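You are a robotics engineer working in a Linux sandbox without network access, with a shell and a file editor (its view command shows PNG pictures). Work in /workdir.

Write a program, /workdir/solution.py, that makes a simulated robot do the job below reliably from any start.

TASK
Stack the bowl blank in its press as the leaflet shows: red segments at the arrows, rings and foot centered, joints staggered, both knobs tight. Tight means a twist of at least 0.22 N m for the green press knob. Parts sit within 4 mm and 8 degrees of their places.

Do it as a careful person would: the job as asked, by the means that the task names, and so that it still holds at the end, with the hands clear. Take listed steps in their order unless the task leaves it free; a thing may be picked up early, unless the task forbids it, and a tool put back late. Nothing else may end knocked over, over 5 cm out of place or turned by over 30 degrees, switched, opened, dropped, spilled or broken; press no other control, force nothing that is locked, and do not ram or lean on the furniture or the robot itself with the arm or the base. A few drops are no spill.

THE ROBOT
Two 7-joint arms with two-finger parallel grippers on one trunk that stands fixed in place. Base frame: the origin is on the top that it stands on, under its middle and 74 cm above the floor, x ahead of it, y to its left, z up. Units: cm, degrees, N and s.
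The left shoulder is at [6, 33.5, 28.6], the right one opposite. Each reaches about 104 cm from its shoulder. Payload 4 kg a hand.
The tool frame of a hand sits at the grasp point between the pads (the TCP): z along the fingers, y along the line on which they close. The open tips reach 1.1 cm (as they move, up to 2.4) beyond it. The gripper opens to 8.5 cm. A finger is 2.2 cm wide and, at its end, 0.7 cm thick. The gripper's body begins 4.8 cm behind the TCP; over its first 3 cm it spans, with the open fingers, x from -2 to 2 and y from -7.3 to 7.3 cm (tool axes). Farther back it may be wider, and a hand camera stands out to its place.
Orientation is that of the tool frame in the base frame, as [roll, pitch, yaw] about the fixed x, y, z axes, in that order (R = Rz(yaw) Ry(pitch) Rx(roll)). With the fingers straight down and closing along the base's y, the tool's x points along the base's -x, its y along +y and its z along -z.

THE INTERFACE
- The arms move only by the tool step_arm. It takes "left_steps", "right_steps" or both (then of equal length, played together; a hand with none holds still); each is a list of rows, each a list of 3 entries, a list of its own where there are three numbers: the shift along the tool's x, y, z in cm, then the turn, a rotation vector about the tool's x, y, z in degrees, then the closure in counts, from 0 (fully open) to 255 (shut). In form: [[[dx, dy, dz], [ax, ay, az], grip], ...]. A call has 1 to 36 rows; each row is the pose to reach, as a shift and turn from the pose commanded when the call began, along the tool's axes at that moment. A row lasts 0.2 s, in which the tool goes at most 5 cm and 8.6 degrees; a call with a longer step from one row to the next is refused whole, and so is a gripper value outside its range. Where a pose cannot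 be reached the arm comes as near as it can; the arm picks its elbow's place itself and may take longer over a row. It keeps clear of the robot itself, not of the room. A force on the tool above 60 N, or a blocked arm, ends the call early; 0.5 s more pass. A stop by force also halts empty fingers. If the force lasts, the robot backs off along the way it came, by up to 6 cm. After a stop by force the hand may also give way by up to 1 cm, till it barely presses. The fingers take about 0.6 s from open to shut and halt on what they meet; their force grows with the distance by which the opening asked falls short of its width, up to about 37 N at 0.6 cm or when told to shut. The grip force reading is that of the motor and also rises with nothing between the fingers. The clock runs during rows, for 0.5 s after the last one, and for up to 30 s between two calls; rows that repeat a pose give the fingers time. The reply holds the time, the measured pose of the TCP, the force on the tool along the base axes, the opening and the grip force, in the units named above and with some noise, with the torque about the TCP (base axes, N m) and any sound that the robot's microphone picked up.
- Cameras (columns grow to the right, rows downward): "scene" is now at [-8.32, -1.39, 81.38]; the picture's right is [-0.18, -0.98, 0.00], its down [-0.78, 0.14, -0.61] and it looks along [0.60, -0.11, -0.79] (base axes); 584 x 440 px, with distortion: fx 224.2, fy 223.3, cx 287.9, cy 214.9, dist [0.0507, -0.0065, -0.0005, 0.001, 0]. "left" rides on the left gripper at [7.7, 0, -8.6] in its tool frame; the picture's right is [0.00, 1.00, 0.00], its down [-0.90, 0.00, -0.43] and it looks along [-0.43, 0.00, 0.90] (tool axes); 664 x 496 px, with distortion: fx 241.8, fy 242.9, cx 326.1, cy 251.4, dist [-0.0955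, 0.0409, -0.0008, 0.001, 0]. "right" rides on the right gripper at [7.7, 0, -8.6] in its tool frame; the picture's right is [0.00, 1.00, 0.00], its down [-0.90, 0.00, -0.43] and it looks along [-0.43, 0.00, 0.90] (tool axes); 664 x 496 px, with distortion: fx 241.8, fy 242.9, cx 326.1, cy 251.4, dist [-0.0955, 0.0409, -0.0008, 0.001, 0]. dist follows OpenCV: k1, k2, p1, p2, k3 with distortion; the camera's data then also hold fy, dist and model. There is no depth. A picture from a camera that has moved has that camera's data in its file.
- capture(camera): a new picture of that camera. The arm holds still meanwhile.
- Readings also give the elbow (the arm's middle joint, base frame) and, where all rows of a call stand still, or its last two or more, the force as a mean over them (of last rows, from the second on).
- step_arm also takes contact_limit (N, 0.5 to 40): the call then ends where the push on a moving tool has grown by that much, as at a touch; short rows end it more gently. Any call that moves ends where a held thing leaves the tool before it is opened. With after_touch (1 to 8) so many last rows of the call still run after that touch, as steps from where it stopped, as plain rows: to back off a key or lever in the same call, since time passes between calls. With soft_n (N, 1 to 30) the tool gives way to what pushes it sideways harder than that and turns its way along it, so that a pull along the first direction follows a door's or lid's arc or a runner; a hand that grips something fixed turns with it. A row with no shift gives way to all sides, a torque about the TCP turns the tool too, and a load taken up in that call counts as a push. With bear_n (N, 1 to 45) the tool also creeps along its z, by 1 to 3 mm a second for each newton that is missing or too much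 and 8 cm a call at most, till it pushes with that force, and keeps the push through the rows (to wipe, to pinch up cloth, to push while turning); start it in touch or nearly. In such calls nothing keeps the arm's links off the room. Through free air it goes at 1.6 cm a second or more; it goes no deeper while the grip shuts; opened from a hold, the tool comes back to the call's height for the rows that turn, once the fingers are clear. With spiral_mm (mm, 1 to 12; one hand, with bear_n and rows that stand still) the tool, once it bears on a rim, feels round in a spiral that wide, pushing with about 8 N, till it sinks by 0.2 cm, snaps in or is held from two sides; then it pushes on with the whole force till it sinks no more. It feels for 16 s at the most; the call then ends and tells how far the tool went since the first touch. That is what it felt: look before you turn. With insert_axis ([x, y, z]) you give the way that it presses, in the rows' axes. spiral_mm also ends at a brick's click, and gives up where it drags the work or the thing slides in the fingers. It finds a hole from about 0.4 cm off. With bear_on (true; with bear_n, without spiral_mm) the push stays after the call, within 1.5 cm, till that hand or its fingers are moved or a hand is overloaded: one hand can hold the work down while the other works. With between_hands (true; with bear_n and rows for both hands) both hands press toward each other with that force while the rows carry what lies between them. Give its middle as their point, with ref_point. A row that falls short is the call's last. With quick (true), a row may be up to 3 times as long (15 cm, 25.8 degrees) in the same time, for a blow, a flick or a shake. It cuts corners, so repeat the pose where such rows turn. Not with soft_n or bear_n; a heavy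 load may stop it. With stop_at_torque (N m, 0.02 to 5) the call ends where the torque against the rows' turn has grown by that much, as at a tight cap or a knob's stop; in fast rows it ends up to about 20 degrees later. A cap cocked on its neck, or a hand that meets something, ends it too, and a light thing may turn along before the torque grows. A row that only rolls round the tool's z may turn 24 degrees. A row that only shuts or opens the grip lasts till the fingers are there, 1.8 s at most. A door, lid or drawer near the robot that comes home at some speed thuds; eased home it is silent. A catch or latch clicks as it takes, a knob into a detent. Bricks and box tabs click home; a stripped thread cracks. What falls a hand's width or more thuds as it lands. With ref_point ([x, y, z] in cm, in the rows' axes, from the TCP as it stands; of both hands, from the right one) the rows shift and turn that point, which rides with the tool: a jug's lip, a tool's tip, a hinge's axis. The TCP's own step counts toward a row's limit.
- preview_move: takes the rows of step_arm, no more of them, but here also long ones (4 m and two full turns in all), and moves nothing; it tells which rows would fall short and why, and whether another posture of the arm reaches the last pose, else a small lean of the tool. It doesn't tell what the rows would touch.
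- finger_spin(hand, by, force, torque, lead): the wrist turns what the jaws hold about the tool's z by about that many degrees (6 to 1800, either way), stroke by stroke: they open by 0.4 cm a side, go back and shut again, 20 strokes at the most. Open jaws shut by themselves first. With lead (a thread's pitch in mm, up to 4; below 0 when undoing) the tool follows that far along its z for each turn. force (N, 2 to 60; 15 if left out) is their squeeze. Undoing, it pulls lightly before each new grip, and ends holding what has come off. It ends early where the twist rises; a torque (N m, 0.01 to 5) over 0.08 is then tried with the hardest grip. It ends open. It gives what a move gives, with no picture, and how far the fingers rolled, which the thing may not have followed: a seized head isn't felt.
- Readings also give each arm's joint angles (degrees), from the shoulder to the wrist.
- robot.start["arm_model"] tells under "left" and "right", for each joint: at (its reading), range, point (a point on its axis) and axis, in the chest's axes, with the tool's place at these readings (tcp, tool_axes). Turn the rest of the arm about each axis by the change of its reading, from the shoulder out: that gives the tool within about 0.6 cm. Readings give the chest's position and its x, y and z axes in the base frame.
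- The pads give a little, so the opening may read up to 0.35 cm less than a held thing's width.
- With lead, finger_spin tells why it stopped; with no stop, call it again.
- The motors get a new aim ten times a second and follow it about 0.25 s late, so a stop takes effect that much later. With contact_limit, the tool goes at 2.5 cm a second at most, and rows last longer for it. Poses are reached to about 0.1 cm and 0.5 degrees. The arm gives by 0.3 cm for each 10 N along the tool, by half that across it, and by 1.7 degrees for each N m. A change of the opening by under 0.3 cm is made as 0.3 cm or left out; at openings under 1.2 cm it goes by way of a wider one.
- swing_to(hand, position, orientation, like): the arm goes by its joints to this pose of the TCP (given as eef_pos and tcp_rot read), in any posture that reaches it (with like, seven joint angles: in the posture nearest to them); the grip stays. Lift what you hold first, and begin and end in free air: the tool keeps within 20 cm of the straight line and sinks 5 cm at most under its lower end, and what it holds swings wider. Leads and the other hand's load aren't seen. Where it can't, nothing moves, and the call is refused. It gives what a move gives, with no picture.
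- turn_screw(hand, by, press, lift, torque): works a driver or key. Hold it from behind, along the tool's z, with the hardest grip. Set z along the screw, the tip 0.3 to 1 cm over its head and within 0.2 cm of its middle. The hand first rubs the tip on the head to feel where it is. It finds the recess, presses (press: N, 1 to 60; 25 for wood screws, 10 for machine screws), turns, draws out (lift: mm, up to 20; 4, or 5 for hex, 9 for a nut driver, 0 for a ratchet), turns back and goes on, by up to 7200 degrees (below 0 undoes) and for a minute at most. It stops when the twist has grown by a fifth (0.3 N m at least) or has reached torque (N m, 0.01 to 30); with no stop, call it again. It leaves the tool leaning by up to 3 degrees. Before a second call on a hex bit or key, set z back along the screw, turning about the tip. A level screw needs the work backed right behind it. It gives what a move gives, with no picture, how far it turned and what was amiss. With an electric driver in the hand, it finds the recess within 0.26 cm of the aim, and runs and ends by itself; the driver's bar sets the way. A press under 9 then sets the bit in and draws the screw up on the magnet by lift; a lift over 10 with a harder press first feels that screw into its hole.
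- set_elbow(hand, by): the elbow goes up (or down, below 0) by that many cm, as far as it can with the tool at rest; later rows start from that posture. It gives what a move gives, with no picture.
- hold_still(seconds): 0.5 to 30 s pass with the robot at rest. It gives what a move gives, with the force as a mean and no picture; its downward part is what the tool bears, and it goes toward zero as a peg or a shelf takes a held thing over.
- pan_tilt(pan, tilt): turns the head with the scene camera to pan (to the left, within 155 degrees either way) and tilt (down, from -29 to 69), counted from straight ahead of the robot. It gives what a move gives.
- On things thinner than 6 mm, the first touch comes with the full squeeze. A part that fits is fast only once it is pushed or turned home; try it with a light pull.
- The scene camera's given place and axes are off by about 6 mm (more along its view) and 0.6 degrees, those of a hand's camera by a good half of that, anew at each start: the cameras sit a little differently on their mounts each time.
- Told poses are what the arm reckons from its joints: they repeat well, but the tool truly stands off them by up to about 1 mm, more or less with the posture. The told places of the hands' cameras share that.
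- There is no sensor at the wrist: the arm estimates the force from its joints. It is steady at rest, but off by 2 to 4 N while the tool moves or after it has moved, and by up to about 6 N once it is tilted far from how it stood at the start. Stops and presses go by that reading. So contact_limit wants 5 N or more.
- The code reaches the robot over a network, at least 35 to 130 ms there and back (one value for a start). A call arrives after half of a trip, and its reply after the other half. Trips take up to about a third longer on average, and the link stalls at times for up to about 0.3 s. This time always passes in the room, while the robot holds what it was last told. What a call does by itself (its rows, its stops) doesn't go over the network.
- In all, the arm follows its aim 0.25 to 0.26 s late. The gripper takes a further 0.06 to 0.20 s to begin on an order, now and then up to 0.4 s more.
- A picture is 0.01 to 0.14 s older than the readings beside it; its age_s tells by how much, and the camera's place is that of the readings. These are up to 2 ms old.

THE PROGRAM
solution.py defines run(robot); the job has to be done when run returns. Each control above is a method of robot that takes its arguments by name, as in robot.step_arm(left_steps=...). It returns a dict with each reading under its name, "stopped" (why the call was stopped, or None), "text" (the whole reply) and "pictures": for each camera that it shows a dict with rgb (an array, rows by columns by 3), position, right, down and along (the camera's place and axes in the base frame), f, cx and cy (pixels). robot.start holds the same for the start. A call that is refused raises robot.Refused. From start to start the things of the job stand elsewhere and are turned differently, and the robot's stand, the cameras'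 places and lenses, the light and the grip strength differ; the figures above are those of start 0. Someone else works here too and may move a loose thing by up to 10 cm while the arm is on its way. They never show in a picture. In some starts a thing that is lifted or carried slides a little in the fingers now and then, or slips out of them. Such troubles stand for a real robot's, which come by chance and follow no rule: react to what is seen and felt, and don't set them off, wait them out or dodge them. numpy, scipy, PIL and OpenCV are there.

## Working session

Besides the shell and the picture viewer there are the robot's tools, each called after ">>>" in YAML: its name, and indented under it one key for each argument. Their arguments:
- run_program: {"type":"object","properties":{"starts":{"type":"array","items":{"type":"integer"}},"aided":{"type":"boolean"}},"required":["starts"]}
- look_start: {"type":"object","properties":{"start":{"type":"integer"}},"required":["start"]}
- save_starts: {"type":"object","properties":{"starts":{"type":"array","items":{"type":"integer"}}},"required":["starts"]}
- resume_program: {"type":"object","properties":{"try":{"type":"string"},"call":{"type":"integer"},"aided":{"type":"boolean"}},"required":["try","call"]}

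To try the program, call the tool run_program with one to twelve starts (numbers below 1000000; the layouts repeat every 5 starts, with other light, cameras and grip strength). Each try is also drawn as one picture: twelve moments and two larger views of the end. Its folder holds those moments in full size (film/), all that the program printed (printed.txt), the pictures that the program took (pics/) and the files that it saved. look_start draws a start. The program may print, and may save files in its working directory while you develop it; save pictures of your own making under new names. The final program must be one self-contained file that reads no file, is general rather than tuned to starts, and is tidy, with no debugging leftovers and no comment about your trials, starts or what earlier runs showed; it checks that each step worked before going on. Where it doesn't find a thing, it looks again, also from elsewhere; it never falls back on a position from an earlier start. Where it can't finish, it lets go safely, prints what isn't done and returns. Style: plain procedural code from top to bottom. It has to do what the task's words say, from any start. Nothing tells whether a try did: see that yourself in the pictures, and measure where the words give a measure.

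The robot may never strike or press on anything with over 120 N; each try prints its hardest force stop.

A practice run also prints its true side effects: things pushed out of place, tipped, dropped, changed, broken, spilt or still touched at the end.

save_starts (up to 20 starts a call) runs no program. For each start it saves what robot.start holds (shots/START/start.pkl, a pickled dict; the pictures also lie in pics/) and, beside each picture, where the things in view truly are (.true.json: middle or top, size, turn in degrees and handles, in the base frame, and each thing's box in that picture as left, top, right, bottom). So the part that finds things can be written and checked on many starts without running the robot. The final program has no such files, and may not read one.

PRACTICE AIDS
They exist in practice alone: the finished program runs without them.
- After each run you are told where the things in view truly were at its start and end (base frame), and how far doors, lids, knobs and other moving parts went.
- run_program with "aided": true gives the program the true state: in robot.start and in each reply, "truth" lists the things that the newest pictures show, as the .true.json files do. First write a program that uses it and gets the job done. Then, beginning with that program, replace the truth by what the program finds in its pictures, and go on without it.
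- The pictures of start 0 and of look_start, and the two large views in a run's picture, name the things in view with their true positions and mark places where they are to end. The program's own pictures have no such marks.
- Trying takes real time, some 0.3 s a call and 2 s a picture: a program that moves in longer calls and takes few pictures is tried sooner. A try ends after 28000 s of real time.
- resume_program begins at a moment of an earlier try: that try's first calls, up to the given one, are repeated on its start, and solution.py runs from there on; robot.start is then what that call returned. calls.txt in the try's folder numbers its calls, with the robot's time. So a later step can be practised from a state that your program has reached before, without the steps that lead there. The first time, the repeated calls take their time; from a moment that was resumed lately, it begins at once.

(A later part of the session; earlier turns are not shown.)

```bash
cd /workdir && cat src/c_motion.py
```

```text
# ---------------------------------------------------------------- what is known of the bench

# The stack holds pairs of a kind and a seat, which is a pose in the frame of the press. A loose part is
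# astray unless it stands on the mat. Things are pairs of a kind and a pose in the base frame.

def stacked():
    return [(kind, state["press"] @ place) for kind, place in state["stack"]]


def loose_but(parts):
    return [part for part in state["loose"] if not any(part is other for other in parts)]


def surroundings(*without):
    return [("press", state["press"])] + stacked() + [(part["kind"], part["pose"]) for part in loose_but(without)]


def loose(kind):
    return [part for part in state["loose"] if part["kind"] == kind]


def vacant():
    """The kinds, woods and seats of the design that are still to be filled, in their order."""
    return [step for step in state["design"] if all(apart(step[2], seat) > 1 for _, seat in state["stack"])]


def lacking(kind):
    """How many parts of a kind are neither in the stack nor known to lie somewhere."""
    return PARTS[kind] - len(loose(kind)) - sum(other == kind for other, _ in state["stack"])


def overlapping(kind, place, other_kind, other_place):
    for (a, at), (b, bt) in (((kind, place), (other_kind, other_place)), ((other_kind, other_place), (kind, place))):
        points = mapped(inverse(bt) @ at, core(a))
        if any(((points @ planes[:, :3].T + planes[:, 3]).max(1) < 0).any() for planes in SHAPES[b]["solids"]):
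            return True
    return False


def cloud(things):
    """Points on the surfaces of the things."""
    return np.vstack([mapped(place, SHAPES[kind][name][:, :3]) for kind, place in things
                      for name in ("edges", "face", "spikes") if name in SHAPES[kind]])


def bodies(things):
    """The solids of the things in the base frame, each with the same number of planes."""
    return np.array([np.resize(planes @ inverse(place), (24, 4)) for kind, place in things for planes in SHAPES[kind]["solids"]])


# ---------------------------------------------------------------- knowing the arms

HANDS = ("right", "left")
UPPER_ARM, FOREARM, WRIST_BACK = 42.0, 31.4, 30.9
TRAVEL_Z, WIDE = 20.0, 8.5
# On the way, a load stays so high over the bench, and so far from known things, even if it sags. The hand stays nearer.
CARRY_Z, LOAD_GAP, HAND_GAP = 6.0, 3.5, 2.0
# Ways of doing a thing are weighed by a cost; from this cost on, a way is ruled out.
RULED_OUT = 100
# Points of the hand, and how far each of them has to stay from the middle of an arm's column.
BULGES = np.array([(0, 0, 0, 8.3), (0, 3.2, -6, 9.5), (0, -3.2, -6, 9.5), (8, 0, -11, 7.7), (0, 0, -18, 11.2), (0, 0, -31, 11)])


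def pointing(position, yaw, tilt=0.0):
    """Fingers down with the camera's side toward yaw; tilt leans the wrist away from the camera."""
    return pose(position, (0, 0, yaw)) @ pose(turn=(0, -tilt, 0)) @ pose(turn=(180, 0, 0))


def heading(tool):
    return np.degrees(np.arctan2(tool[0, 1], -tool[1, 1]))


def arm_line(hand, tool):
    """From the shoulder to the wrist."""
    return mapped(tool, (0, 0, -WRIST_BACK)) - state["shoulder"][hand]


def bearing(hand, tool):
    line = arm_line(hand, tool)
    return np.degrees(np.arctan2(line[1], line[0]))


def column_gap(tool):
    points = mapped(tool, BULGES[:, :3])[:, :2]
    return min((np.linalg.norm(points - shoulder[:2], axis=1) - BULGES[:, 3]).min() for shoulder in state["shoulder"].values())


def strain(hand, tool):
    """The cost of a pose for this arm, reckoned with the elbow at its highest."""
    line = arm_line(hand, tool)
    length, ahead = np.linalg.norm(line), line[:2] / np.linalg.norm(line[:2])
    rise = np.arcsin(line[2] / length) + np.arccos(np.clip(
        (length ** 2 + UPPER_ARM ** 2 - FOREARM ** 2) / (2 * length * UPPER_ARM), -1, 1))
    elbow = UPPER_ARM * np.r_[np.cos(rise) * ahead, np.sin(rise)]
    wrist_bend = np.degrees(np.arccos(np.clip((line - elbow) @ tool[:3, 2] / FOREARM, -1, 1)))
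    roll, gap = abs(wrapped(heading(tool) - bearing(hand, tool))), column_gap(tool)
    return (RULED_OUT * (not 27.2 < length < 71.5 or wrist_bend > 114 or gap < 0) + 0.4 * max(0, 33 - length, length - 63)
            + 0.2 * max(0, np.degrees(rise) - 80) + 0.15 * max(0, wrist_bend - 95, 20 - wrist_bend)
            + 0.06 * max(0, roll - 135) + 0.3 * max(0, 8 - gap) + 2 * max(0, 2.5 - gap))


def crowding(tool, width, points, solids, floor):
    """The cost of a pose of the hand among these points and solids; it is ruled out where the hand would touch."""
    corners = [mapped(tool, body) for body in hand_corners(round(width, 1))]
    points = mapped(inverse(tool), points)
    points = np.vstack([points[np.linalg.norm(points, axis=1) < 20], (50, 50, 50)])
    gaps = [min((points @ planes[:, :3].T + planes[:, 3]).max(1).min(), (solids[..., :3] @ body.T + solids[..., 3:]).max(1).min())
            for planes, body in zip(hand_solids(round(width, 1)), corners)]
    above = [body[:, 2].min() - floor for body in corners]
    return (RULED_OUT * (min(gaps[:2] + above[:2]) < 0.1 or min(gaps[2:]) < 0.25 or min(above[2:]) < 0.8)
            + 4 * max(0, 1.3 - min(gaps[2:])))


def posture(hand, joints):
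    """The arm at these joint angles: its tool, the height of its elbow, and how the tool moves with each joint."""
    model, link, points, axes = state["arm"][hand], state["chest"], [], []
    for point, axis, change in zip(model["point"], model["axis"], joints - model["at"]):
        points.append(mapped(link, point))
        axes.append(link[:3, :3] @ axis)
        link = link @ pose(point, axis * change) @ pose(-point)
    tool = link @ pose(model["tcp"])
    tool[:3, :3] = tool[:3, :3] @ model["tool_axes"].T
    rates = np.vstack([np.radians(np.cross(axes, tool[:3, 3] - points)).T, np.transpose(axes)])
    return dict(joints=joints, tool=tool, elbow=points[3][2], rates=rates, stuck=False)


def rehearse(hand, arm, poses):
    """The postures along the poses. Like the robot, it turns the joints as little as it can, and none beyond its end."""
    path = []
    for tool in poses:
        wanted, step, free = difference(tool, arm["tool"]), np.zeros(7), np.ones(7, bool)
        low, high = state["arm"][hand]["range"].T - arm["joints"]
        for _ in range(2):
            step[free] = np.linalg.lstsq(arm["rates"][:, free], wanted - arm["rates"][:, ~free] @ step[~free], rcond=None)[0]
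            free, step = free & (low < step) & (step < high), np.clip(step, low, high)
            if free.all():
                break
        stuck = np.linalg.norm(arm["rates"] @ step - wanted) > 0.3 or np.abs(step).max() > 35
        arm = dict(posture(hand, arm["joints"] + step), stuck=stuck)
        path.append(arm)
    return path


def with_high_elbow(hand, arm):
    """The posture with the same pose of the tool and the elbow nearly at its highest."""
    tool = arm["tool"]
    for _ in range(30):
        idle = 5 * np.linalg.svd(arm["rates"])[2][-1]
        higher = max((posture(hand, arm["joints"] + step) for step in (idle, -idle)), key=lambda a: a["elbow"])
        if higher["elbow"] < arm["elbow"] + 0.12:
            break
        arm = rehearse(hand, higher, [tool])[0]
    return arm


def discomfort(hand, arm):
    """The cost of a posture: joints near their ends, a twisted arm, an elbow low over the bench, the hand at a column."""
    low, high = state["arm"][hand]["range"].T
    margins = np.minimum(arm["joints"] - low, high - arm["joints"])
    return (RULED_OUT * (arm["stuck"] or arm["elbow"] < 40) + 8 * (margins < 1).sum() + 0.15 * np.maximum(0, 20 - margins).sum()
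            + 0.0003 * (arm["joints"][[2, 4]] ** 2).sum() + 0.4 * max(0, 50 - arm["elbow"])
            + 5 * max(0, 1.5 - column_gap(arm["tool"])))


def between(start, goal, turn=None, stride=4.0, swing=8.4):
    """Poses along the straight way, turning by turn about the vertical (the short way if left out)."""
    turn = wrapped(heading(goal) - heading(start)) if turn is None else turn
    rest = turn_of(inverse(start) @ level(0, 0, 0, -turn) @ goal)
    count = int(np.ceil(max(apart(start, goal) / stride, (abs(turn) + np.linalg.norm(rest)) / swing, 1)))
    poses = []
    for share in np.arange(1, count + 1) / count:
        poses.append(level(0, 0, 0, share * turn) @ start @ pose(turn=share * rest))
        poses[-1][:3, 3] = start[:3, 3] + share * (goal[:3, 3] - start[:3, 3])
    return poses


def route(hand, start, goal, turn, upright, **pace):
    """The legs of a way up, across and down. The hand turns where the arm is freest, and may go upright."""
    if abs(turn) < 5 and np.linalg.norm((start - goal)[:2, 3]) < 1:
        return [between(start, goal, **pace)]
    first, last = (raised(tool, max(TRAVEL_Z, tool[2, 3])) for tool in (start, goal))
    leaving, coming = (pointing(tool[:3, 3], heading(tool)) if upright else tool for tool in (first, last))
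    way = np.linspace(first[:3, 3], last[:3, 3], 9)
    spot = min(way, key=lambda point: abs(np.linalg.norm(point[:2] - state["shoulder"][hand][:2]) - 47))
    before, after = shifted(leaving, spot - way[0]), shifted(coming, spot - way[-1])
    stops = [start, first, leaving, before, after, coming, last, goal]
    legs = [(here, there, turn if here is before else None) for here, there in zip(stops, stops[1:])]
    return [between(*leg, **pace) for leg in legs if leg[2] or not np.allclose(*leg[:2], atol=0.01)]


def carry_height(hand, tool, points):
    """How low this pose may be set for the hand and its load to stay well clear of the bench and the points."""
    held, tool = state["held"][hand], raised(tool, 2 * TRAVEL_Z)
    load, width = tool @ held["pose"], round(held["width"], 1)
    room = min(heights(held["kind"], load).min(), mapped(tool, np.vstack(hand_corners(width)))[:, 2].min()) - CARRY_Z
    shares = [entry(points, points + (0, 0, room), *body).min()
              for body in ((tool, hand_solids(width), HAND_GAP), (load, SHAPES[held["kind"]]["solids"], LOAD_GAP))]
    return tool[2, 3] - room * min(1, *shares)


def carried(hand, start, legs, least):
    """The same way, but as high as the load needs and no higher, so that a part that falls comes to little harm."""
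    points, goal = cloud(surroundings()), legs[-1][-1]
    points = points[points[:, 2] > CARRY_Z - LOAD_GAP]
    legs = [[tool for tool in leg if tool[2, 3] > TRAVEL_Z - 0.01] for leg in legs]
    needs = [start[2, 3]] + [max(least, carry_height(hand, tool, points)) for tool in sum(legs, [])] + [goal[2, 3]]
    needs = np.max([needs[:-2], needs[1:-1], needs[2:]], 0)
    levels = iter(np.minimum(np.maximum.accumulate(needs), np.maximum.accumulate(needs[::-1])[::-1]))
    result = [[] for _ in legs]
    for leg, poses in zip(legs, result):
        for tool in leg:
            tool = raised(tool, next(levels))
            poses += between(start, tool, stride=4.5, swing=8.5) + [tool] * int(tool[2, 3] > start[2, 3] + 2)
            start = tool
    return result + [between(start, goal)]


def easiest_route(hand, arm, start, goal, beyond, failed=()):
    """The easiest way to the goal and on beyond it: either way round, upright or not, with a pause to lift the elbow."""
    short, options = wrapped(heading(goal) - heading(start)), []
    lowest = (0, TRAVEL_Z) if hand in state["held"] else (0,)
    for least, upright, turn in itertools.product(lowest, (False, True), (short, short - np.copysign(360, short))):
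        legs = route(hand, start, goal, turn, upright)
        legs = carried(hand, start, legs, least) if hand in state["held"] and len(legs) > 1 else legs
        poses = sum(legs, [])
        whole = poses + between(goal, beyond)
        plain = rehearse(hand, arm, whole)
        least_roll = int(np.argmin([abs(passed["joints"][6]) for passed in plain[:len(poses)]]))
        for pause in {0, least_roll + 1, *itertools.accumulate(len(leg) for leg in legs)}:
            path = plain
            if pause:
                lifted = with_high_elbow(hand, plain[pause - 1])
                path = plain[:pause] + [lifted] + rehearse(hand, lifted, whole[pause:])
            costs = [discomfort(hand, passed) for passed in path]
            cost = (max(costs) + costs[-1] + 0.005 * len(poses) + 0.4 * bool(pause) + 3 * bool(least)
                    + 15 * failed.count((upright, turn > 0)))
            options.append(dict(cost=cost, turn=turn, upright=upright, poses=poses, pause=pause, end=path[-1]))
            if options[-1]["cost"] < 0.8:
                return options[-1]
    return min(options, key=lambda option: option["cost"])


# ---------------------------------------------------------------- moving

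def call(control, **arguments):
    reply = getattr(state["robot"], control)(**arguments)
    state["readings"].update(reply)
    state["calls"] = state.get("calls", 0) + 1  #D
    return reply


def reading(hand, name):
    return np.array(state["readings"][f"{hand}_{name}"], float)


def measured(hand):
    tool = pose(reading(hand, "eef_pos"))
    tool[:3, :3] = Rotation.from_euler("xyz", reading(hand, "tcp_rot"), degrees=True).as_matrix()
    return tool


def posture_now(hand):
    return posture(hand, reading(hand, "joint angles"))


def look(hand):
    """A new view, placed so that it agrees with the reading of the tool."""
    view = make_view(hand, call("capture", camera=hand)["pictures"][hand], float(reading(hand, "width")))
    offset = reading(hand, "eef_pos") - view["tool"][:3, 3]
    view["told"], view["tool"] = shifted(view["told"], offset), shifted(view["tool"], offset)
    state["views"] = state["views"][-9:] + [view]
    log("look", hand, view["width"])  #D
    keep_view(view)  #D
    return view


def rows_for(hand, poses):
    origin, counts = inverse(state["aim"][hand]), int(np.clip(round((8.48 - state["opening"][hand]) * 30), 0, 255))
    rows = [[(origin @ tool)[:3, 3].tolist(), turn_of(origin @ tool).tolist(), counts] for tool in poses]
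    return {f"{hand}_steps": rows}


def forget_aim(hand):
    state["aim"][hand], state["aim readings"][hand] = measured(hand), 1


def follow(hand, poses, touching=False, **options):
    """Runs the poses and keeps track of the pose last commanded. Tells whether the hand got there."""
    for first in range(0, len(poses), 36):
        reply = call("step_arm", **rows_for(hand, poses[first:first + 36]), **options)
        aim = poses[first:first + 36][-1]
        error = difference(measured(hand), aim)
        log("  move", hand[0], aim[:3, 3], "h%.0f" % heading(aim), "err", error, "F", reading(hand, "contact_force"), "w", reading(hand, "width"), "j", reading(hand, "joint angles").round(), "el", reading(hand, "elbow")[2], options or "", extra(reply))  #D
        if reply["stopped"] or not touching and (np.linalg.norm(error[:3]) > 0.4 or np.linalg.norm(error[3:]) > 2):
            forget_aim(hand)
            return False
        if not touching:
            state["aim readings"][hand] = min(state["aim readings"][hand] + 1, 8)
            aim = nudged(aim, error / state["aim readings"][hand])
        state["aim"][hand] = aim
    return True


def move(hand, goal, stride=4.0, **options):
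    return follow(hand, between(state["aim"][hand], goal, stride=stride), **options)


def set_opening(hand, width):
    state["opening"][hand] = width
    follow(hand, [state["aim"][hand]], touching=True)


def lift_elbow(hand, least=0.5):
    """Lifts the elbow, clear of what stands on the bench, if it has sunk by so much."""
    arm = posture_now(hand)
    sag = with_high_elbow(hand, arm)["elbow"] - arm["elbow"]
    if sag > least:
        reply = call("set_elbow", hand=hand, by=float(sag))
        log("  elbow", hand, "%.1f" % sag, reading(hand, "joint angles").round(), "meant", with_high_elbow(hand, arm)["joints"].round(), extra(reply))  #D
        state["aim readings"][hand] = 1


def travel(hand, goal, beyond=None):
    """Goes to the goal by way of free air, so that the arm can go on to the pose beyond. Tells whether it got there."""
    failed = []
    for _ in range(3):
        way = easiest_route(hand, posture_now(hand), state["aim"][hand], goal, goal if beyond is None else beyond, failed)
        poses, pause = way["poses"], way["pause"]
        log("  travel", hand, "cost %.1f turn %.0f" % (way["cost"], way["turn"]), way["upright"], way["pause"], len(poses), way["end"]["joints"].round(), np.array([p[2, 3] for p in poses]).round().astype(int) if hand in state["held"] else "")  #D
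        if way["cost"] >= RULED_OUT:
            log("NOTE no route", hand)  #D
            break
        if follow(hand, poses[:pause]):
            if pause:
                lift_elbow(hand)
            if follow(hand, poses[pause:]):
                return True
        log("NOTE travel short", hand, "cost %.1f" % way["cost"], extra(state["readings"])[:200])  #D
        if state["readings"]["stopped"]:
            break
        failed.append((way["upright"], way["turn"] > 0))
    return False


def reach_cost(hand, goals):
    """The cost of going to these poses one after the other."""
    arm, start, cost = posture_now(hand), state["aim"][hand], 0
    for goal in goals:
        way = easiest_route(hand, arm, start, raised(goal, max(TRAVEL_Z, goal[2, 3])), goal)
        arm, start, cost = way["end"], goal, cost + way["cost"]
    return cost


def clear_of_robot(hand, goal):
    """Asks the robot whether the arm can go to the goal without meeting the other arm or the trunk."""
    way = easiest_route(hand, posture_now(hand), state["aim"][hand], goal, goal)
    legs = route(hand, state["aim"][hand], goal, way["turn"], way["upright"], stride=100, swing=90)
    text = call("preview_move", **rows_for(hand, sum(legs, [])))["text"]
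    if "fall short" in text: log("  preview", text[:200])  #D
    return "would meet" not in text


def park(hand):
    """Takes the hand out to its own side and, there, unwinds the arm's joints."""
    if hand in state["parked"]:
        return
    shoulder = state["shoulder"][hand]
    outward = np.sign(shoulder[1])
    spot = pointing((shoulder[0] + 45, shoulder[1] + 12 * outward, 34), 15 * outward)
    if not travel(hand, spot) or np.abs(reading(hand, "joint angles")[[0, 2, 4]]).max() > 45:
        move(hand, raised(state["aim"][hand], spot[2, 3]))
        try:
            call("swing_to", hand=hand, position=spot[:3, 3].tolist(), like=[0, 20, 0, 80, 0, 80, 0],
                 orientation=Rotation.from_matrix(spot[:3, :3]).as_euler("xyz", degrees=True).tolist())
            log("NOTE swing", hand, reading(hand, "joint angles"), extra(state["readings"]))  #D
        except state["robot"].Refused as refusal:
            print(f"The {hand} arm stays as it is: {refusal}")
        forget_aim(hand)
    lift_elbow(hand, 0.1)
    state["parked"].add(hand)


def make_room(hand):
    """Sends the other hand out of the way."""
    park(HANDS[1 - HANDS.index(hand)])
    state["parked"].discard(hand)


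def reach(hand, goal, beyond=None):
    """Travels to the goal; an arm that finds no way there is unwound first."""
    if travel(hand, goal, beyond):
        return True
    if state["readings"]["stopped"]:
        return False
    park(hand)
    state["parked"].discard(hand)
    return travel(hand, goal, beyond)
```

```bash
cd /workdir && cat src/d_find.py
```

```text
# ---------------------------------------------------------------- finding the things

GOOD_FIT = 0.85
CLEAR_OF_TRUNK = 22


def views_over(spots, height=TRAVEL_Z + 2, turns=(0, 120, -120)):
    """New views, two from each pose: over each spot in turn, and then again with the camera on another side."""
    for turn, spot in itertools.product(turns, spots):
        point, options = (max(spot[0], CLEAR_OF_TRUNK), spot[1], height), []
        for hand, extra_turn, tilt in itertools.product(HANDS, (0, 30, -30), (20, 10, 35)):
            tool = pointing(point, bearing(hand, pointing(point, 0)) + turn + extra_turn, tilt)
            cost = strain(hand, tool) + 3 * (hand in state["parked"]) + 0.01 * abs(extra_turn) + 0.02 * abs(tilt - 20)
            options.append((cost, hand, tool))
        for cost, hand, tool in sorted(options, key=lambda option: option[0])[:4]:
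            if cost > 8:
                break
            make_room(hand)
            if reach_cost(hand, [tool]) < RULED_OUT and clear_of_robot(hand, tool) and travel(hand, tool):
                look(hand)
                move(hand, tool @ pose((0, 6, 0)))
                look(hand)
                yield state["views"][-2:]
                break


def spot_in(view):
    """Where the view's middle meets the bench."""
    camera = camera_of(view)
    return camera[:3, 3] + camera[:3, 2] * camera[2, 3] / max(-camera[2, 2], 0.5)


def find_press():
    """The pose of the press, from the first views or else from new ones over the bench."""
    ahead = [np.array([45, y, 0]) for y in (0, -25, 25)]
    for views in itertools.chain([state["views"][::-1]], views_over(ahead, 36, (0, 90))):
        for view in views:
            fits = [fit("press", guess, [view], np.array([2, 2, 1, 1, 1, 20]))
                    for guess in candidates(view, "press", 0, spot_in(view), 40, 4)]
            place, share = max(fits, key=lambda f: f[1], default=(None, 0))
            if share > 0.8:
                return level(*place[:2, 3], 0, yaw_of(place))
    raise RuntimeError("the press was not found")


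def calibrate_hand(hand):
    """Views the empty press from several sides to learn the camera's mount and its colour cast."""
    make_room(hand)
    for _ in range(3):
        centre, views = state["press"][:3, 3], []
        along = bearing(hand, pointing(centre, 0))
        order = np.sign(wrapped(heading(state["aim"][hand]) - along))
        for turn, tilt in ((110, 0), (40, 30), (-40, 0), (-110, 30)):
            if travel(hand, pointing((*centre[:2], TRAVEL_Z), along + order * turn, tilt)):
                views.append(look(hand))
        press, share = calibrate(views, state["press"]) if len(views) > 2 else (None, 0)
        log("calibrated", hand, show(press), share, state["mount"][hand][:3, 3], turn_of(state["mount"][hand]))  #D
        if share > GOOD_FIT:
            red, blue, green = SHAPES["press"]["colours"][0]
            colours = [colour_at(view, mapped(press, SHAPES["press"]["face"])) for view in views]
            state["press"], state["tint"][hand] = press, np.nanmedian(colours, 0) - (red, blue, np.log(green + 4))
            return
        log("NOTE calibration again")  #D
        state["mount"][hand], state["views"] = np.eye(4), views
        state["press"] = find_press()
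    raise RuntimeError("the press could not be measured")


def arrow_angles(views):
    """The directions of the three arrows, in the frame of the press."""
    def redness(angle):
        points = mapped(state["press"] @ level(0, 0, FENCE_TOP, angle), [(3.1, 0.3, 0), (3.1, -0.3, 0), (3.8, 0, 0)])
        colours = np.array([colour_at(view, points) for view in views])
        return np.nanmean(colours[:, 0] + 0.5 * colours[:, 1])

    scores = np.array([redness(angle) for angle in range(0, 360, 30)])
    first = int(np.argmax(scores.reshape(3, 4).min(0)))
    log("arrows", scores, first * 30)  #D
    if not scores[first::4].min() > np.median(scores) + 0.1:
        raise RuntimeError("the arrows of the press were not seen")
    return 30 * first + np.array([0, 120, 240])


def colour_seen(kind, points, views, others):
    """The colour that the views show at the points, or None if a thing of this kind can't have it."""
    colours = np.array([colour_at(view, points, others) for view in views])
    colours = colours[np.isfinite(colours).all(1)]
    return np.median(colours, 0) if len(colours) and np.median(colour_miss(kind, colours)) < 5 else None


def on_mat(kind, place):
    """The pose set level onto the mat, if it is nearly there; else None."""
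    for twin in twins(kind):
        if lean_of(place @ twin) < 7 and abs((place @ twin)[2, 3] - MAT_TOP) < 0.3:
            return level(*middle(kind, place)[:2], MAT_TOP, yaw_of(place @ twin))
    return None


def borne_out(kind, place, first, others):
    """The part that the first view shows on the mat at this place, if other recent views agree on it; else None."""
    outline = mapped(place, SHAPES[kind]["outline"][:, :3])
    views = [first] + [view for view in state["views"] if view is not first and in_sight(view, outline, others).mean() > 0.6]
    place, share = fit(kind, place, views, ON_FLOOR, others, NEAR)
    sight = camera_of(first)[:3, 3] - mapped(place, (0, 0, SHAPES[kind]["height"]))
    lower, higher = (shifted(place, sight * rise / sight[2]) for rise in (-MAT_TOP, MAT_TOP))
    if share < 0.9 and any(fit(kind, other, views, ON_FLOOR, others, NEAR)[1] > share + 0.08 for other in (lower, higher)):
        log("   other floor", kind, show(place), "%.2f" % share)  #D
        return None
    checks = [(view, *fit(kind, place, [view], np.array([0.2, 0.2, 0.1, 0.3, 0.3, 2]), others, NEAR)) for view in views]
    agreeing = [(view, at) for view, at, share in checks if share > GOOD_FIT]
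    views = [view for view, _ in agreeing]
    if not any(apart(camera_of(views[0]), camera_of(view)) > 4 for view in views):
        return None
    share = np.mean([share for *_, share in checks])
    colour = colour_seen(kind, mapped(place, SHAPES[kind]["face"]), views, others)
    place = on_mat(kind, min(agreeing, key=lambda pair: apart(camera_of(pair[0]), place))[1])
    log("   checks", kind, show(place), np.array([c[2] for c in checks]), colour)  #D
    if share < GOOD_FIT or colour is None or place is None:
        return None
    return dict(kind=kind, pose=place, share=share, colour=colour, astray=False)


def misses(part):
    """The poses in which a hand has failed to take a part where this one lies."""
    return [tool for place, tool in state["misses"] if apart(place, part["pose"]) < 1]


def discover(kind, views):
    """Adds the parts of a kind that stand on the mat in these views, until all are known."""
    def free(place):
        return not any(overlapping(kind, place, *thing) for thing in surroundings())

    fixed = [("press", state["press"])] + stacked()
    for view in views:
        if not lacking(kind):
            return
        fits = [fit(kind, guess, [view], others=fixed, reaches=NEAR)
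                for guess in candidates(view, kind, MAT_TOP, spot_in(view), 40, 2 + 2 * PARTS[kind]) if free(guess)]
        finds = [borne_out(kind, place, view, fixed) for place, share in fits if share > GOOD_FIT - 0.1]
        for part in sorted(filter(None, finds), key=lambda part: -part["share"]):
            if lacking(kind) and free(part["pose"]) and len(misses(part)) < 4:
                state["loose"].append(part)
                log("found", kind, show(part["pose"]), "%.2f" % part["share"], part["colour"])  #D
                if all(apart(part["pose"], spot) > 3 for _, spot in state["spots"]):
                    state["spots"].append((kind, part["pose"]))


def rummage(kind, views, spot, least):
    """Adds the parts of a kind that lie round the spot in any pose, as views from all sides show, until all are known."""
    def known(place):
        return any(np.linalg.norm(middle(kind, place) - middle(kind, at)) < 1 if other == kind
                   else overlapping(kind, place, other, at) for other, at in surroundings())

    if not lacking(kind):
        return
    clues = [clues_in(view, kind, surroundings()) for view in views]
    tried = [at for other, at in surroundings() if other == kind]
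    top = max([BOARD_TOP] + [heights(*thing).max() for thing in stacked()] + [ROD_TOP] * (kind == "knob"))
    areas = [(BOARD_TOP - 0.6, spot, 28, 2 + 2 * PARTS[kind])]
    areas += [(floor, state["press"][:3, 3], 14, 2) for floor in np.arange(top, BOARD_TOP + 1, -3)]
    guesses = [guess for view in views for area in areas for guess in candidates(view, kind, *area)]
    for guess in sorted(guesses, key=lambda guess: np.linalg.norm(guess[:2, 3] - spot[:2])):
        if not lacking(kind) or any(apart(guess, other) < 1.7 for other in tried):
            continue
        tried.append(guess)
        useful = [clue for clue in clues if in_sight(clue["view"], mapped(guess, core(kind)), surroundings()).mean() > 0.6]
        if len(useful) < 3:
            continue
        place, share = fit_any_pose(kind, guess, useful, surroundings())
        if share > 0.7: log("   any pose", kind, show(place), middle(kind, place), "%.2f" % share, len(useful), known(place))  #D
        if share > least and not known(place):
            upright = on_mat(kind, place)
            points = mapped(place, core(kind)) if upright is None else mapped(upright, SHAPES[kind]["face"])
            colour = colour_seen(kind, points, views, surroundings())
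            part = dict(kind=kind, pose=place if upright is None else upright, colour=colour, astray=upright is None)
            if colour is not None and len(misses(part)) < 4:
                state["loose"].append(part)
                log("NOTE rummaged", kind, show(part["pose"]), middle(kind, place), "%.2f" % share, part["astray"])  #D


def spots_for(kind):
    """Where a part of the kind may be: where one was last seen, near others, and at the places of the work."""
    places = state["last seen"].get(kind, []) + [part["pose"] for part in loose(kind)] + [state["press"]]
    spots = []
    for place in places + [spot for _, spot in state["spots"]]:
        if all(np.linalg.norm((place[:3, 3] - other)[:2]) > 14 for other in spots):
            spots.append(place[:3, 3])
    return spots


def take_in(views):
    for kind in PARTS:
        discover(kind, views)


def survey(kind):
    """Looks for parts of a kind until all are known: in the latest views, from over each spot, and from all round it."""
    discover(kind, state["views"][::-1])
    tour = views_over(spots_for(kind), turns=(0,))
    while lacking(kind) and (views := next(tour, None)):
        take_in(views)
    for least in (GOOD_FIT, GOOD_FIT - 0.08):
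        for spot in spots_for(kind):
            if lacking(kind):
                views = sum(views_over([spot]), [])
                take_in(views)
                rummage(kind, views, spot, least)
    if lacking(kind):
        raise RuntimeError(f"a {kind} was not found")


def of_wood(wood):
    """The loose segments of this wood. As the light varies, the woods are told apart by ranking them."""
    wanted = [other for _, other, _ in vacant()]
    ranked = sorted(loose("segment"), key=lambda part: 1.5 * part["colour"][0] - part["colour"][2])
    others = sorted(ranked[wanted.count("pale"):], key=lambda part: -part["colour"][0] - 0.3 * part["colour"][2])
    return {"pale": ranked[:wanted.count("pale")], "red": others[:wanted.count("red")], "dark": others[wanted.count("red"):]}[wood]


def refit_press(view, held=()):
    """Updates the pose of the press from the view. Gives the pose as this very view has it, or None."""
    def fitted(guess):
        others = [(kind, guess @ place) for kind, place in state["stack"]] + list(held)
        return fit("press", guess, [view], np.array([1, 1, 0.1, 0.3, 0.3, 5]), others)

    press, share = fitted(state["press"])
    log("press", show(press), "%.2f" % share)  #D
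    if share < 0.6:
        guesses = candidates(view, "press", 0, state["press"][:3, 3], 14, 6)
        turns = [wrapped(yaw_of(guess) - yaw_of(state["press"]), 180) for guess in guesses]
        fits = [fitted(level(*guess[:3, 3], yaw_of(state["press"]) + turn)) for guess, turn in zip(guesses, turns)]
        press, share = max(fits + [(press, share)], key=lambda f: f[1])
        log("NOTE press again", show(press), "%.2f" % share)  #D
        if share < 0.6:
            return None
    state["press"] = level(*press[:2, 3], 0, yaw_of(press))
    return press
```

```bash
cd /workdir && sed -n 1,330p src/e_task.py
```

```text
# ---------------------------------------------------------------- choosing how to hold a part

# A knob is turned in strokes, each of which begins with the wrist wound back.
STROKE, WOUND_BACK = 160, 80


def grips(point, width, depth, sides, tilts):
    """Ways to hold a part across this width, with the tips so deep below the point. Earlier tilts are better."""
    result = []
    for side, (rank, tilt) in itertools.product(sides, enumerate(tilts)):
        lean = np.radians(abs(tilt))
        back = tip_length(width) + (1.1 * np.sin(lean) - depth) / np.cos(lean)
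        result.append(dict(tool=pointing(point, side, tilt) @ pose((0, 0, -back)), width=width, cost=0.5 * rank))
    return result


def grips_round(point, closing, width, angles=np.arange(0, 360, 22.5)):
    """Ways to hold a part at a point from all round the axis along which the jaws close, more or less deeply."""
    axis = pose(point, {"x": (0, 0, 90), "y": (0, 0, 0), "z": (90, 0, 0)}[closing])
    return [dict(tool=axis @ pointing((0, 0, 0), side, angle) @ pose((0, 0, beyond - tip_length(width))), width=width, cost=cost)
            for side in (0, 180) for angle in angles for beyond, cost in ((0.6, 0), (0, 0.7), (-0.4, 2))]


# The grips by which parts go into the press, and those by which they may be moved about on the bench.
GRIPS = {
    "segment": grips((0, 0, 2.2), 2.4, 1.42, (90, -90), (30, 20, 10, 0, 40)),
    "large ring": grips((5.9, 0, 1.8), 2.6, 1.6, (90, -90), (10, 0)),
    "small ring": grips((4.5, 0, 1.8), 3.0, 1.6, (90, -90), (10, 0)),
    "foot": grips((0, 0, 2.8), 4.4, 1.4, (0,), (10, 0, 20)),
    "bar": grips((0, 0, 2.2), 3.6, 2.0, (0,), (25, 35, 15)),
    "knob": grips((0, 0, 2.5), 3.75, 2.0, (0,), (0,)),
}
ODD_GRIPS = {
    "segment": [grip for closing, width in (("x", 2.4), ("y", 4.0), ("z", 2.2)) for grip in grips_round((0, 0, 1.1), closing, width)],
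    "large ring": grips_round((5.9, 0, 0.95), "x", 2.6, (-20, 0, 20)),
    "small ring": grips_round((4.5, 0, 0.95), "x", 3.0, (-20, 0, 20)),
    "foot": grips_round((0, 0, 2.35), "y", 4.4, (-20, 0, 20)),
    "bar": [grip for x in (0, -4, 4) for grip in grips_round((x, 0, 1.1), "y", 3.6, range(-40, 41, 20))
            + grips_round((x, 0, 1.1), "z", 2.2, range(-40, 41, 20))],
    "knob": grips_round((0, 0, 2.45), "y", 3.75) + grips_round((0, 0, 2.45), "x", 4.1),
}
# A part that can't be set upright in one go is first let go with one of these directions downward.
HALFWAY = {"segment": [(1, 0, 0), (-1, 0, 0), (-0.26, 0.97, 0)], "knob": [(0, 1, 0)], "bar": [(0, 0.77, -0.64), (0, -0.77, -0.64)]}


def hold_costs(kind, places, choices, play, things, avoid=()):
    """The cost of holding a part: by hand, by grip, and by which of the places it is taken to have."""
    points, solids = cloud(things), bodies(things)
    costs = np.full((len(HANDS), len(choices), len(places)), float(RULED_OUT))
    for g, p in np.ndindex(costs.shape[1:]):
        tool = places[p] @ choices[g]["tool"]
        if tool[2, 2] > -0.45 or abs(tool[2, 1]) > 0.7 or any(np.linalg.norm(difference(tool, other)) < 7 for other in avoid):
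            continue
        for h, hand in enumerate(HANDS):
            costs[h, g, p] = (strain(hand, tool) + 0.5 * strain(hand, raised(tool, TRAVEL_Z)) + 3 * abs(tool[2, 1])
                              + 0.002 * abs(wrapped(heading(tool) - heading(state["aim"][hand])))
                              + 0.05 * abs(wrapped(heading(tool) - bearing(hand, tool) - WOUND_BACK)) * (choices is GRIPS["knob"]))
        if costs[:, g, p].min() < RULED_OUT:
            floor = max(MAT_TOP, heights(kind, places[p]).min())
            costs[:, g, p] += crowding(tool, choices[g]["width"] + play, points, solids, floor)
    return costs


def best_choice(costs):
    """The part, goal, hand and grip to use next: the hardest pair of the best matching of parts to goals."""
    least = costs.min((2, 3)).clip(None, RULED_OUT)
    pairs = [pair for pair in zip(*linear_sum_assignment(least)) if least[pair] < RULED_OUT]
    if not pairs:
        return None
    i, j = max(pairs, key=lambda pair: least[pair] + least[:, pair[1]].min())
    return i, j, *np.unravel_index(costs[i, j].argmin(), costs.shape[2:])


def plan(kind, parts, goals, choices):
    """Chooses a part, a goal, a hand and a grip that the arm can carry out, or gives None.

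    Each goal is a list of poses, any of which will do. The fingers open less only where room is short.
    """
    puts = [hold_costs(kind, goal, choices, 0.8, surroundings(*parts)) for goal in goals]
    for play in (1.3, 0.7) if parts and goals else ():
        picks = [hold_costs(kind, part["pose"] @ twins(kind), choices, play + 0.3, surroundings(part), misses(part))
                 for part in parts]
        further = np.zeros((len(parts), len(goals), 1, 1)) + [
            [grip["cost"] + 2 * (hand in state["parked"]) for grip in choices] for hand in HANDS]
        rehearsed = set()
        while choice := best_choice(further + [[pick.min(2) + put.min(2) for put in puts] for pick in picks]):
            i, j, h, g = choice
            p, q = picks[i][h, g].argmin(), puts[j][h, g].argmin()
            grasp = twins(kind)[p] @ choices[g]["tool"]
            if choice not in rehearsed:
                rehearsed.add(choice)
                further[choice] += max(0, reach_cost(HANDS[h], [parts[i]["pose"] @ grasp, goals[j][q] @ choices[g]["tool"]]) - 3)
                log("  try", kind, show(parts[i]["pose"]), show(goals[j][q]), HANDS[h], g, "cost %.1f %.1f further %.1f" % (picks[i][h, g, p], puts[j][h, g, q], further[choice]))  #D
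                continue
            make_room(HANDS[h])
            if clear_of_robot(HANDS[h], parts[i]["pose"] @ grasp):
                log("PLAN", kind, show(parts[i]["pose"]), show(goals[j][q]), HANDS[h], g, play, "cost %.1f %.1f further %.1f" % (picks[i][h, g, p], puts[j][h, g, q], further[choice]), len(rehearsed))  #D
                return dict(part=parts[i], index=j, goal=goals[j][q], hand=HANDS[h], grip=choices[g], grasp=grasp, play=play)
            picks[i][h, g, p] = RULED_OUT
            rehearsed -= {(i, other, h, g) for other in range(len(goals))}
    return None


# ---------------------------------------------------------------- picking and placing

HOVER_FIT = 0.72


def lost_at(kind, place):
    """Notes where a search for the kind should begin; older views no longer count."""
    state["last seen"][kind], state["views"] = [place], []


def holding(hand):
    return abs(reading(hand, "width") - state["held"][hand]["width"] + 0.1) < 0.45


def upward(tool):
    """The way up in the plane of the pads, on which the fingers pass a part without brushing it."""
    return (0, 0, 1) - tool[2, 1] * tool[:3, 1]


def let_go(hand, play=0.8):
    held = state["held"].pop(hand, None)
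    set_opening(hand, min(WIDE, (held["width"] if held else reading(hand, "width")) + play))
    move(hand, shifted(state["aim"][hand], 5 * upward(state["aim"][hand])), 1.5)


def sight_loose(hand, part):
    """The pose of a loose part as seen from close by. None if it isn't there."""
    view, kind, others = look(hand), part["kind"], surroundings(part)
    slack = np.array([0.2, 0.2, 0.2, 2, 2, 2]) if part["astray"] else ON_FLOOR
    place, share = fit(kind, part["pose"], [view], slack, others)
    if share < 0.9:
        steps = np.arange(-0.9, 1, 0.3) / (1 + part["astray"])
        guesses = [nudged(part["pose"], np.array([x, y, 0, 0, 0, yaw])) for x in steps for y in steps for yaw in (-6, 0, 6)]
        place, share = max((place, share), best_fit(kind, part["pose"], guesses, view, slack, others), key=lambda f: f[1])
    log("pick", kind, show(place), "%.2f" % share, "moved", place[:3, 3] - part["pose"][:3, 3])  #D
    if share < HOVER_FIT or colour_seen(kind, mapped(place, core(kind)), [view], others) is None:
        return None
    return place if part["astray"] else on_mat(kind, place)


def pick(job):
    """Takes a loose part, coming from above in the plane of the pads. Tells whether the hand now holds it."""
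    hand, part, grasp, grip = job["hand"], job["part"], job["grasp"], job["grip"]
    kind, tool = part["kind"], part["pose"] @ grasp
    up = upward(tool) * (min(np.ptp(heights(kind, part["pose"])), 3.5) + 0.5)
    state["opening"][hand] = grip["width"] + job["play"]
    state["misses"].append((part["pose"], tool))
    if not reach(hand, shifted(tool, up + (0, 0, 1.3)), tool):
        return False
    place = sight_loose(hand, part)
    state["loose"] = loose_but([part])
    lost_at(kind, part["pose"])
    if place is None:
        log("NOTE not there", kind, show(part["pose"]))  #D
        return False
    move(hand, shifted(place @ grasp, up), touching=True)
    state["held"][hand] = dict(kind=kind, width=grip["width"], pose=inverse(grip["tool"]), slid=False,
                               origin=place @ grasp @ inverse(grip["tool"]))
    if move(hand, place @ grasp, 0.5, contact_limit=10):
        set_opening(hand, grip["width"] - 0.9)
        if holding(hand):
            state["misses"].pop()
            return True
    log("NOTE grasp failed", kind, extra(state["readings"])[:60], reading(hand, "width"))  #D
    let_go(hand, job["play"])
    return False


def held_pose(hand, tool):
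    return tool @ state["held"][hand]["pose"]


def tool_for(hand, place):
    return place @ inverse(state["held"][hand]["pose"])


def gap_above(hand, place):
    return held_pose(hand, measured(hand))[2, 3] - place[2, 3]


def sight_held(hand):
    """Measures how the part sits in the hand: as before, or slid along the pads and turned between them."""
    view, held = look(hand), state["held"][hand]
    kind, tool = held["kind"], view["tool"]
    part, share = fit(kind, tool @ held["pose"], [view], np.array([0.1, 0.1, 0.02, 0.3, 0.3, 0.7]), reaches=NEAR)
    closing = np.abs(inverse(held["pose"])[:3, 1]) > 0.7
    for turns, give in (((0,), 0.7), ((-10, -5, 0, 5, 10), 6)):
        if share < 0.88:
            guesses = [tool @ pose((x, 0, z), (0, turn, 0)) @ held["pose"]
                       for x in np.arange(-0.9, 1, 0.3) for z in np.arange(-0.3, 1.9, 0.3) for turn in turns]
            slack = np.r_[np.where(closing, 0.1, 0.4), np.where(closing, give, 0.5)]
            slid, slid_share = best_fit(kind, part, guesses, view, slack)
            log("slide? %.2f %.2f" % (share, slid_share))  #D
            if slid_share > share + 0.12:
                part, share, held["slid"] = slid, slid_share, True
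                log("NOTE slid", kind, "%.2f" % share, (inverse(tool) @ part @ inverse(held["pose"]))[:3, 3], turn_of(inverse(tool) @ part @ inverse(held["pose"])))  #D
    change = inverse(tool @ held["pose"]) @ part  #D
    log("held", kind, show(part), "%.2f" % share, "change", change[:3, 3], turn_of(change))  #D
    if share > 0.55:
        held["pose"] = inverse(tool) @ part
    return view, share > 0.55


def lower(hand, place, start):
    """Lowers the held part from start cm above the place. Gives how far above it the part came to rest."""
    goal = tool_for(hand, place)
    move(hand, shifted(goal, (0, 0, start)), 0.6, touching=True)
    move(hand, shifted(goal, (0, 0, -0.12 - 0.2 * state["held"][hand]["slid"])), 0.15, touching=True, contact_limit=7)
    log("lowered: gap %.2f" % gap_above(hand, place))  #D
    return gap_above(hand, place)


def set_down(hand, place):
    """Takes the held part to this place, or else straight down, and lets go of it once it rests.

    If the part has fallen, it may have upset others, so all that was known of them is in doubt.
    """
    kind, goal = state["held"][hand]["kind"], tool_for(hand, place)
    if holding(hand):
        log("NOTE set down", kind, show(place))  #D
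        reach(hand, shifted(goal, (0, 0, 4.5)), goal)
    if holding(hand):
        move(hand, raised(state["aim"][hand], goal[2, 3] - 1.5), 0.25, touching=True, contact_limit=6)
    else:
        log("NOTE LOST", kind, show(measured(hand)))  #D
        state["loose"], state["in doubt"] = [], True
    lost_at(kind, measured(hand))
    let_go(hand, 1.2)


def lying(kind, down):
    """The pose of a part on a floor at the origin, with this direction of its own downward."""
    place = pose(turn=Rotation.align_vectors([(0, 0, -1)], [down])[0].as_rotvec(degrees=True))
    return shifted(place, (*-middle(kind, place)[:2], -heights(kind, place).min()))


def move_aside(part):
    """Sets a part that lies awkwardly on a free spot where one as large has lain. Tells whether it tried."""
    kind, points = part["kind"], cloud(surroundings(part))[:, :2]
    spots = [spot for other, spot in state["spots"]
             if radius_of(other) >= radius_of(kind) and (part["astray"] or apart(spot, part["pose"]) > 2)
             and np.linalg.norm(points - spot[:2, 3], axis=1).min() > radius_of(kind) + 1.2]
    spots.sort(key=lambda spot: 0.03 * apart(spot, part["pose"])
               + min(strain(hand, pointing(spot[:3, 3], bearing(hand, pointing(spot[:3, 3], 0)))) for hand in HANDS))
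    for downs in ([(0, 0, -1)], HALFWAY.get(kind, [])):
        goals = [[spot @ turn @ lying(kind, down) for turn in turned(30)] for spot in spots[:3] for down in downs]
        job = plan(kind, [part], goals, ODD_GRIPS[kind])
        log("NOTE move aside", kind, show(part["pose"]), len(spots), downs[:1], bool(job))  #D
        if job:
            if pick(job):
                set_down(job["hand"], job["goal"])
                state["misses"] = []
            return True
    return False


def clear_the_way(parts):
    """Moves the highest of these parts aside or, if none can be taken, a loose thing that lies next to one."""
    def distance(other):
        return min(apart(other["pose"], part["pose"]) - radius_of(part["kind"]) for part in parts) - radius_of(other["kind"])

    for hand in HANDS:
        park(hand)
    parts = sorted(parts, key=lambda part: -middle(part["kind"], part["pose"])[2])
    neighbours = sorted((other for other in loose_but(parts) if distance(other) < 3), key=distance)
    if not any(move_aside(part) for part in parts + neighbours):
        state["loose"], state["views"], state["misses"] = [], [], []


def put_segment(hand, place):
    """Brings a held segment into the groove from outside, like a wedge between its neighbours."""
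    outside = tool_for(hand, place @ pose((0.35, 0, 0)))
    move(hand, shifted(outside, (0, 0, 2.6)), touching=True)
    return move(hand, shifted(outside, (0, 0, 0.9)), 0.3, touching=True, contact_limit=7) and lower(hand, place, 0.9) < 0.4


def put_flat(hand, place):
    return lower(hand, place, 0.5) < 0.5


def put_bar(hand, place):
    return lower(hand, place, ROD_TOP + 0.3 - place[2, 3]) < 0.6


def put_knob(hand, place):
    """Sets the held knob over the tip of its rod and turns it until the thread holds against a light pull."""
    tip = raised(place, ROD_TOP)
    move(hand, shifted(tool_for(hand, tip), (0, 0, 0.3)), touching=True)
    move(hand, shifted(tool_for(hand, tip), (0, 0, -0.8)), 0.1, touching=True, contact_limit=6)
    log("knob touch %.2f" % gap_above(hand, tip))  #D
    if gap_above(hand, tip) > -0.17:
        return False
    sunk = held_pose(hand, measured(hand))
    follow(hand, [tool_for(hand, sunk @ level(0, 0, 0, -angle)) for angle in range(8, STROKE + 1, 8)], touching=True, bear_n=5)
    forget_aim(hand)
    turned = state["aim"][hand]
    move(hand, shifted(turned, (0, 0, 0.3)), 0.1, touching=True)
    log("knob pull %.2f" % apart(measured(hand), turned))  #D
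    caught = measured(hand)[2, 3] - turned[2, 3] < 0.17
    move(hand, turned, touching=True)
    return caught


# ---------------------------------------------------------------- turning the knobs

KNOB_GRIP = GRIPS["knob"][0]
# The twist asked of a knob, in N m: the 0.22 of the task, and a margin for the error of the arm's estimate.
TWIST = 0.35


def knob_on_rod(hand, seat):
    """The pose of the knob on this rod, from a new view, and its height above its seat."""
    view = look(hand)
    refit_press(view, [("knob", state["press"] @ seat)])
    guesses = [state["press"] @ seat @ level(0, 0, z, yaw) for z in (-0.3, 0, 0.3, 0.6, 0.9) for yaw in range(0, 60, 10)]
    place, share = best_fit("knob", state["press"] @ seat, guesses, view, np.array([0.3, 0.3, 0.3, 1, 1, 20]))
    log("knob seen", show(inverse(state["press"]) @ place), "%.2f" % share)  #D
    if share < 0.6:
        raise RuntimeError("a knob is not seen on its rod")
    return level(*place[:3, 3], yaw_of(place)), place[2, 3] - seat[2, 3]


def twist(hand, angle, step, **options):
    """Rolls the hand clockwise, following the thread. Tells whether it got all the way."""
    angles = np.linspace(0, angle, int(np.ceil(abs(angle) / step)) + 1)[1:]
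```

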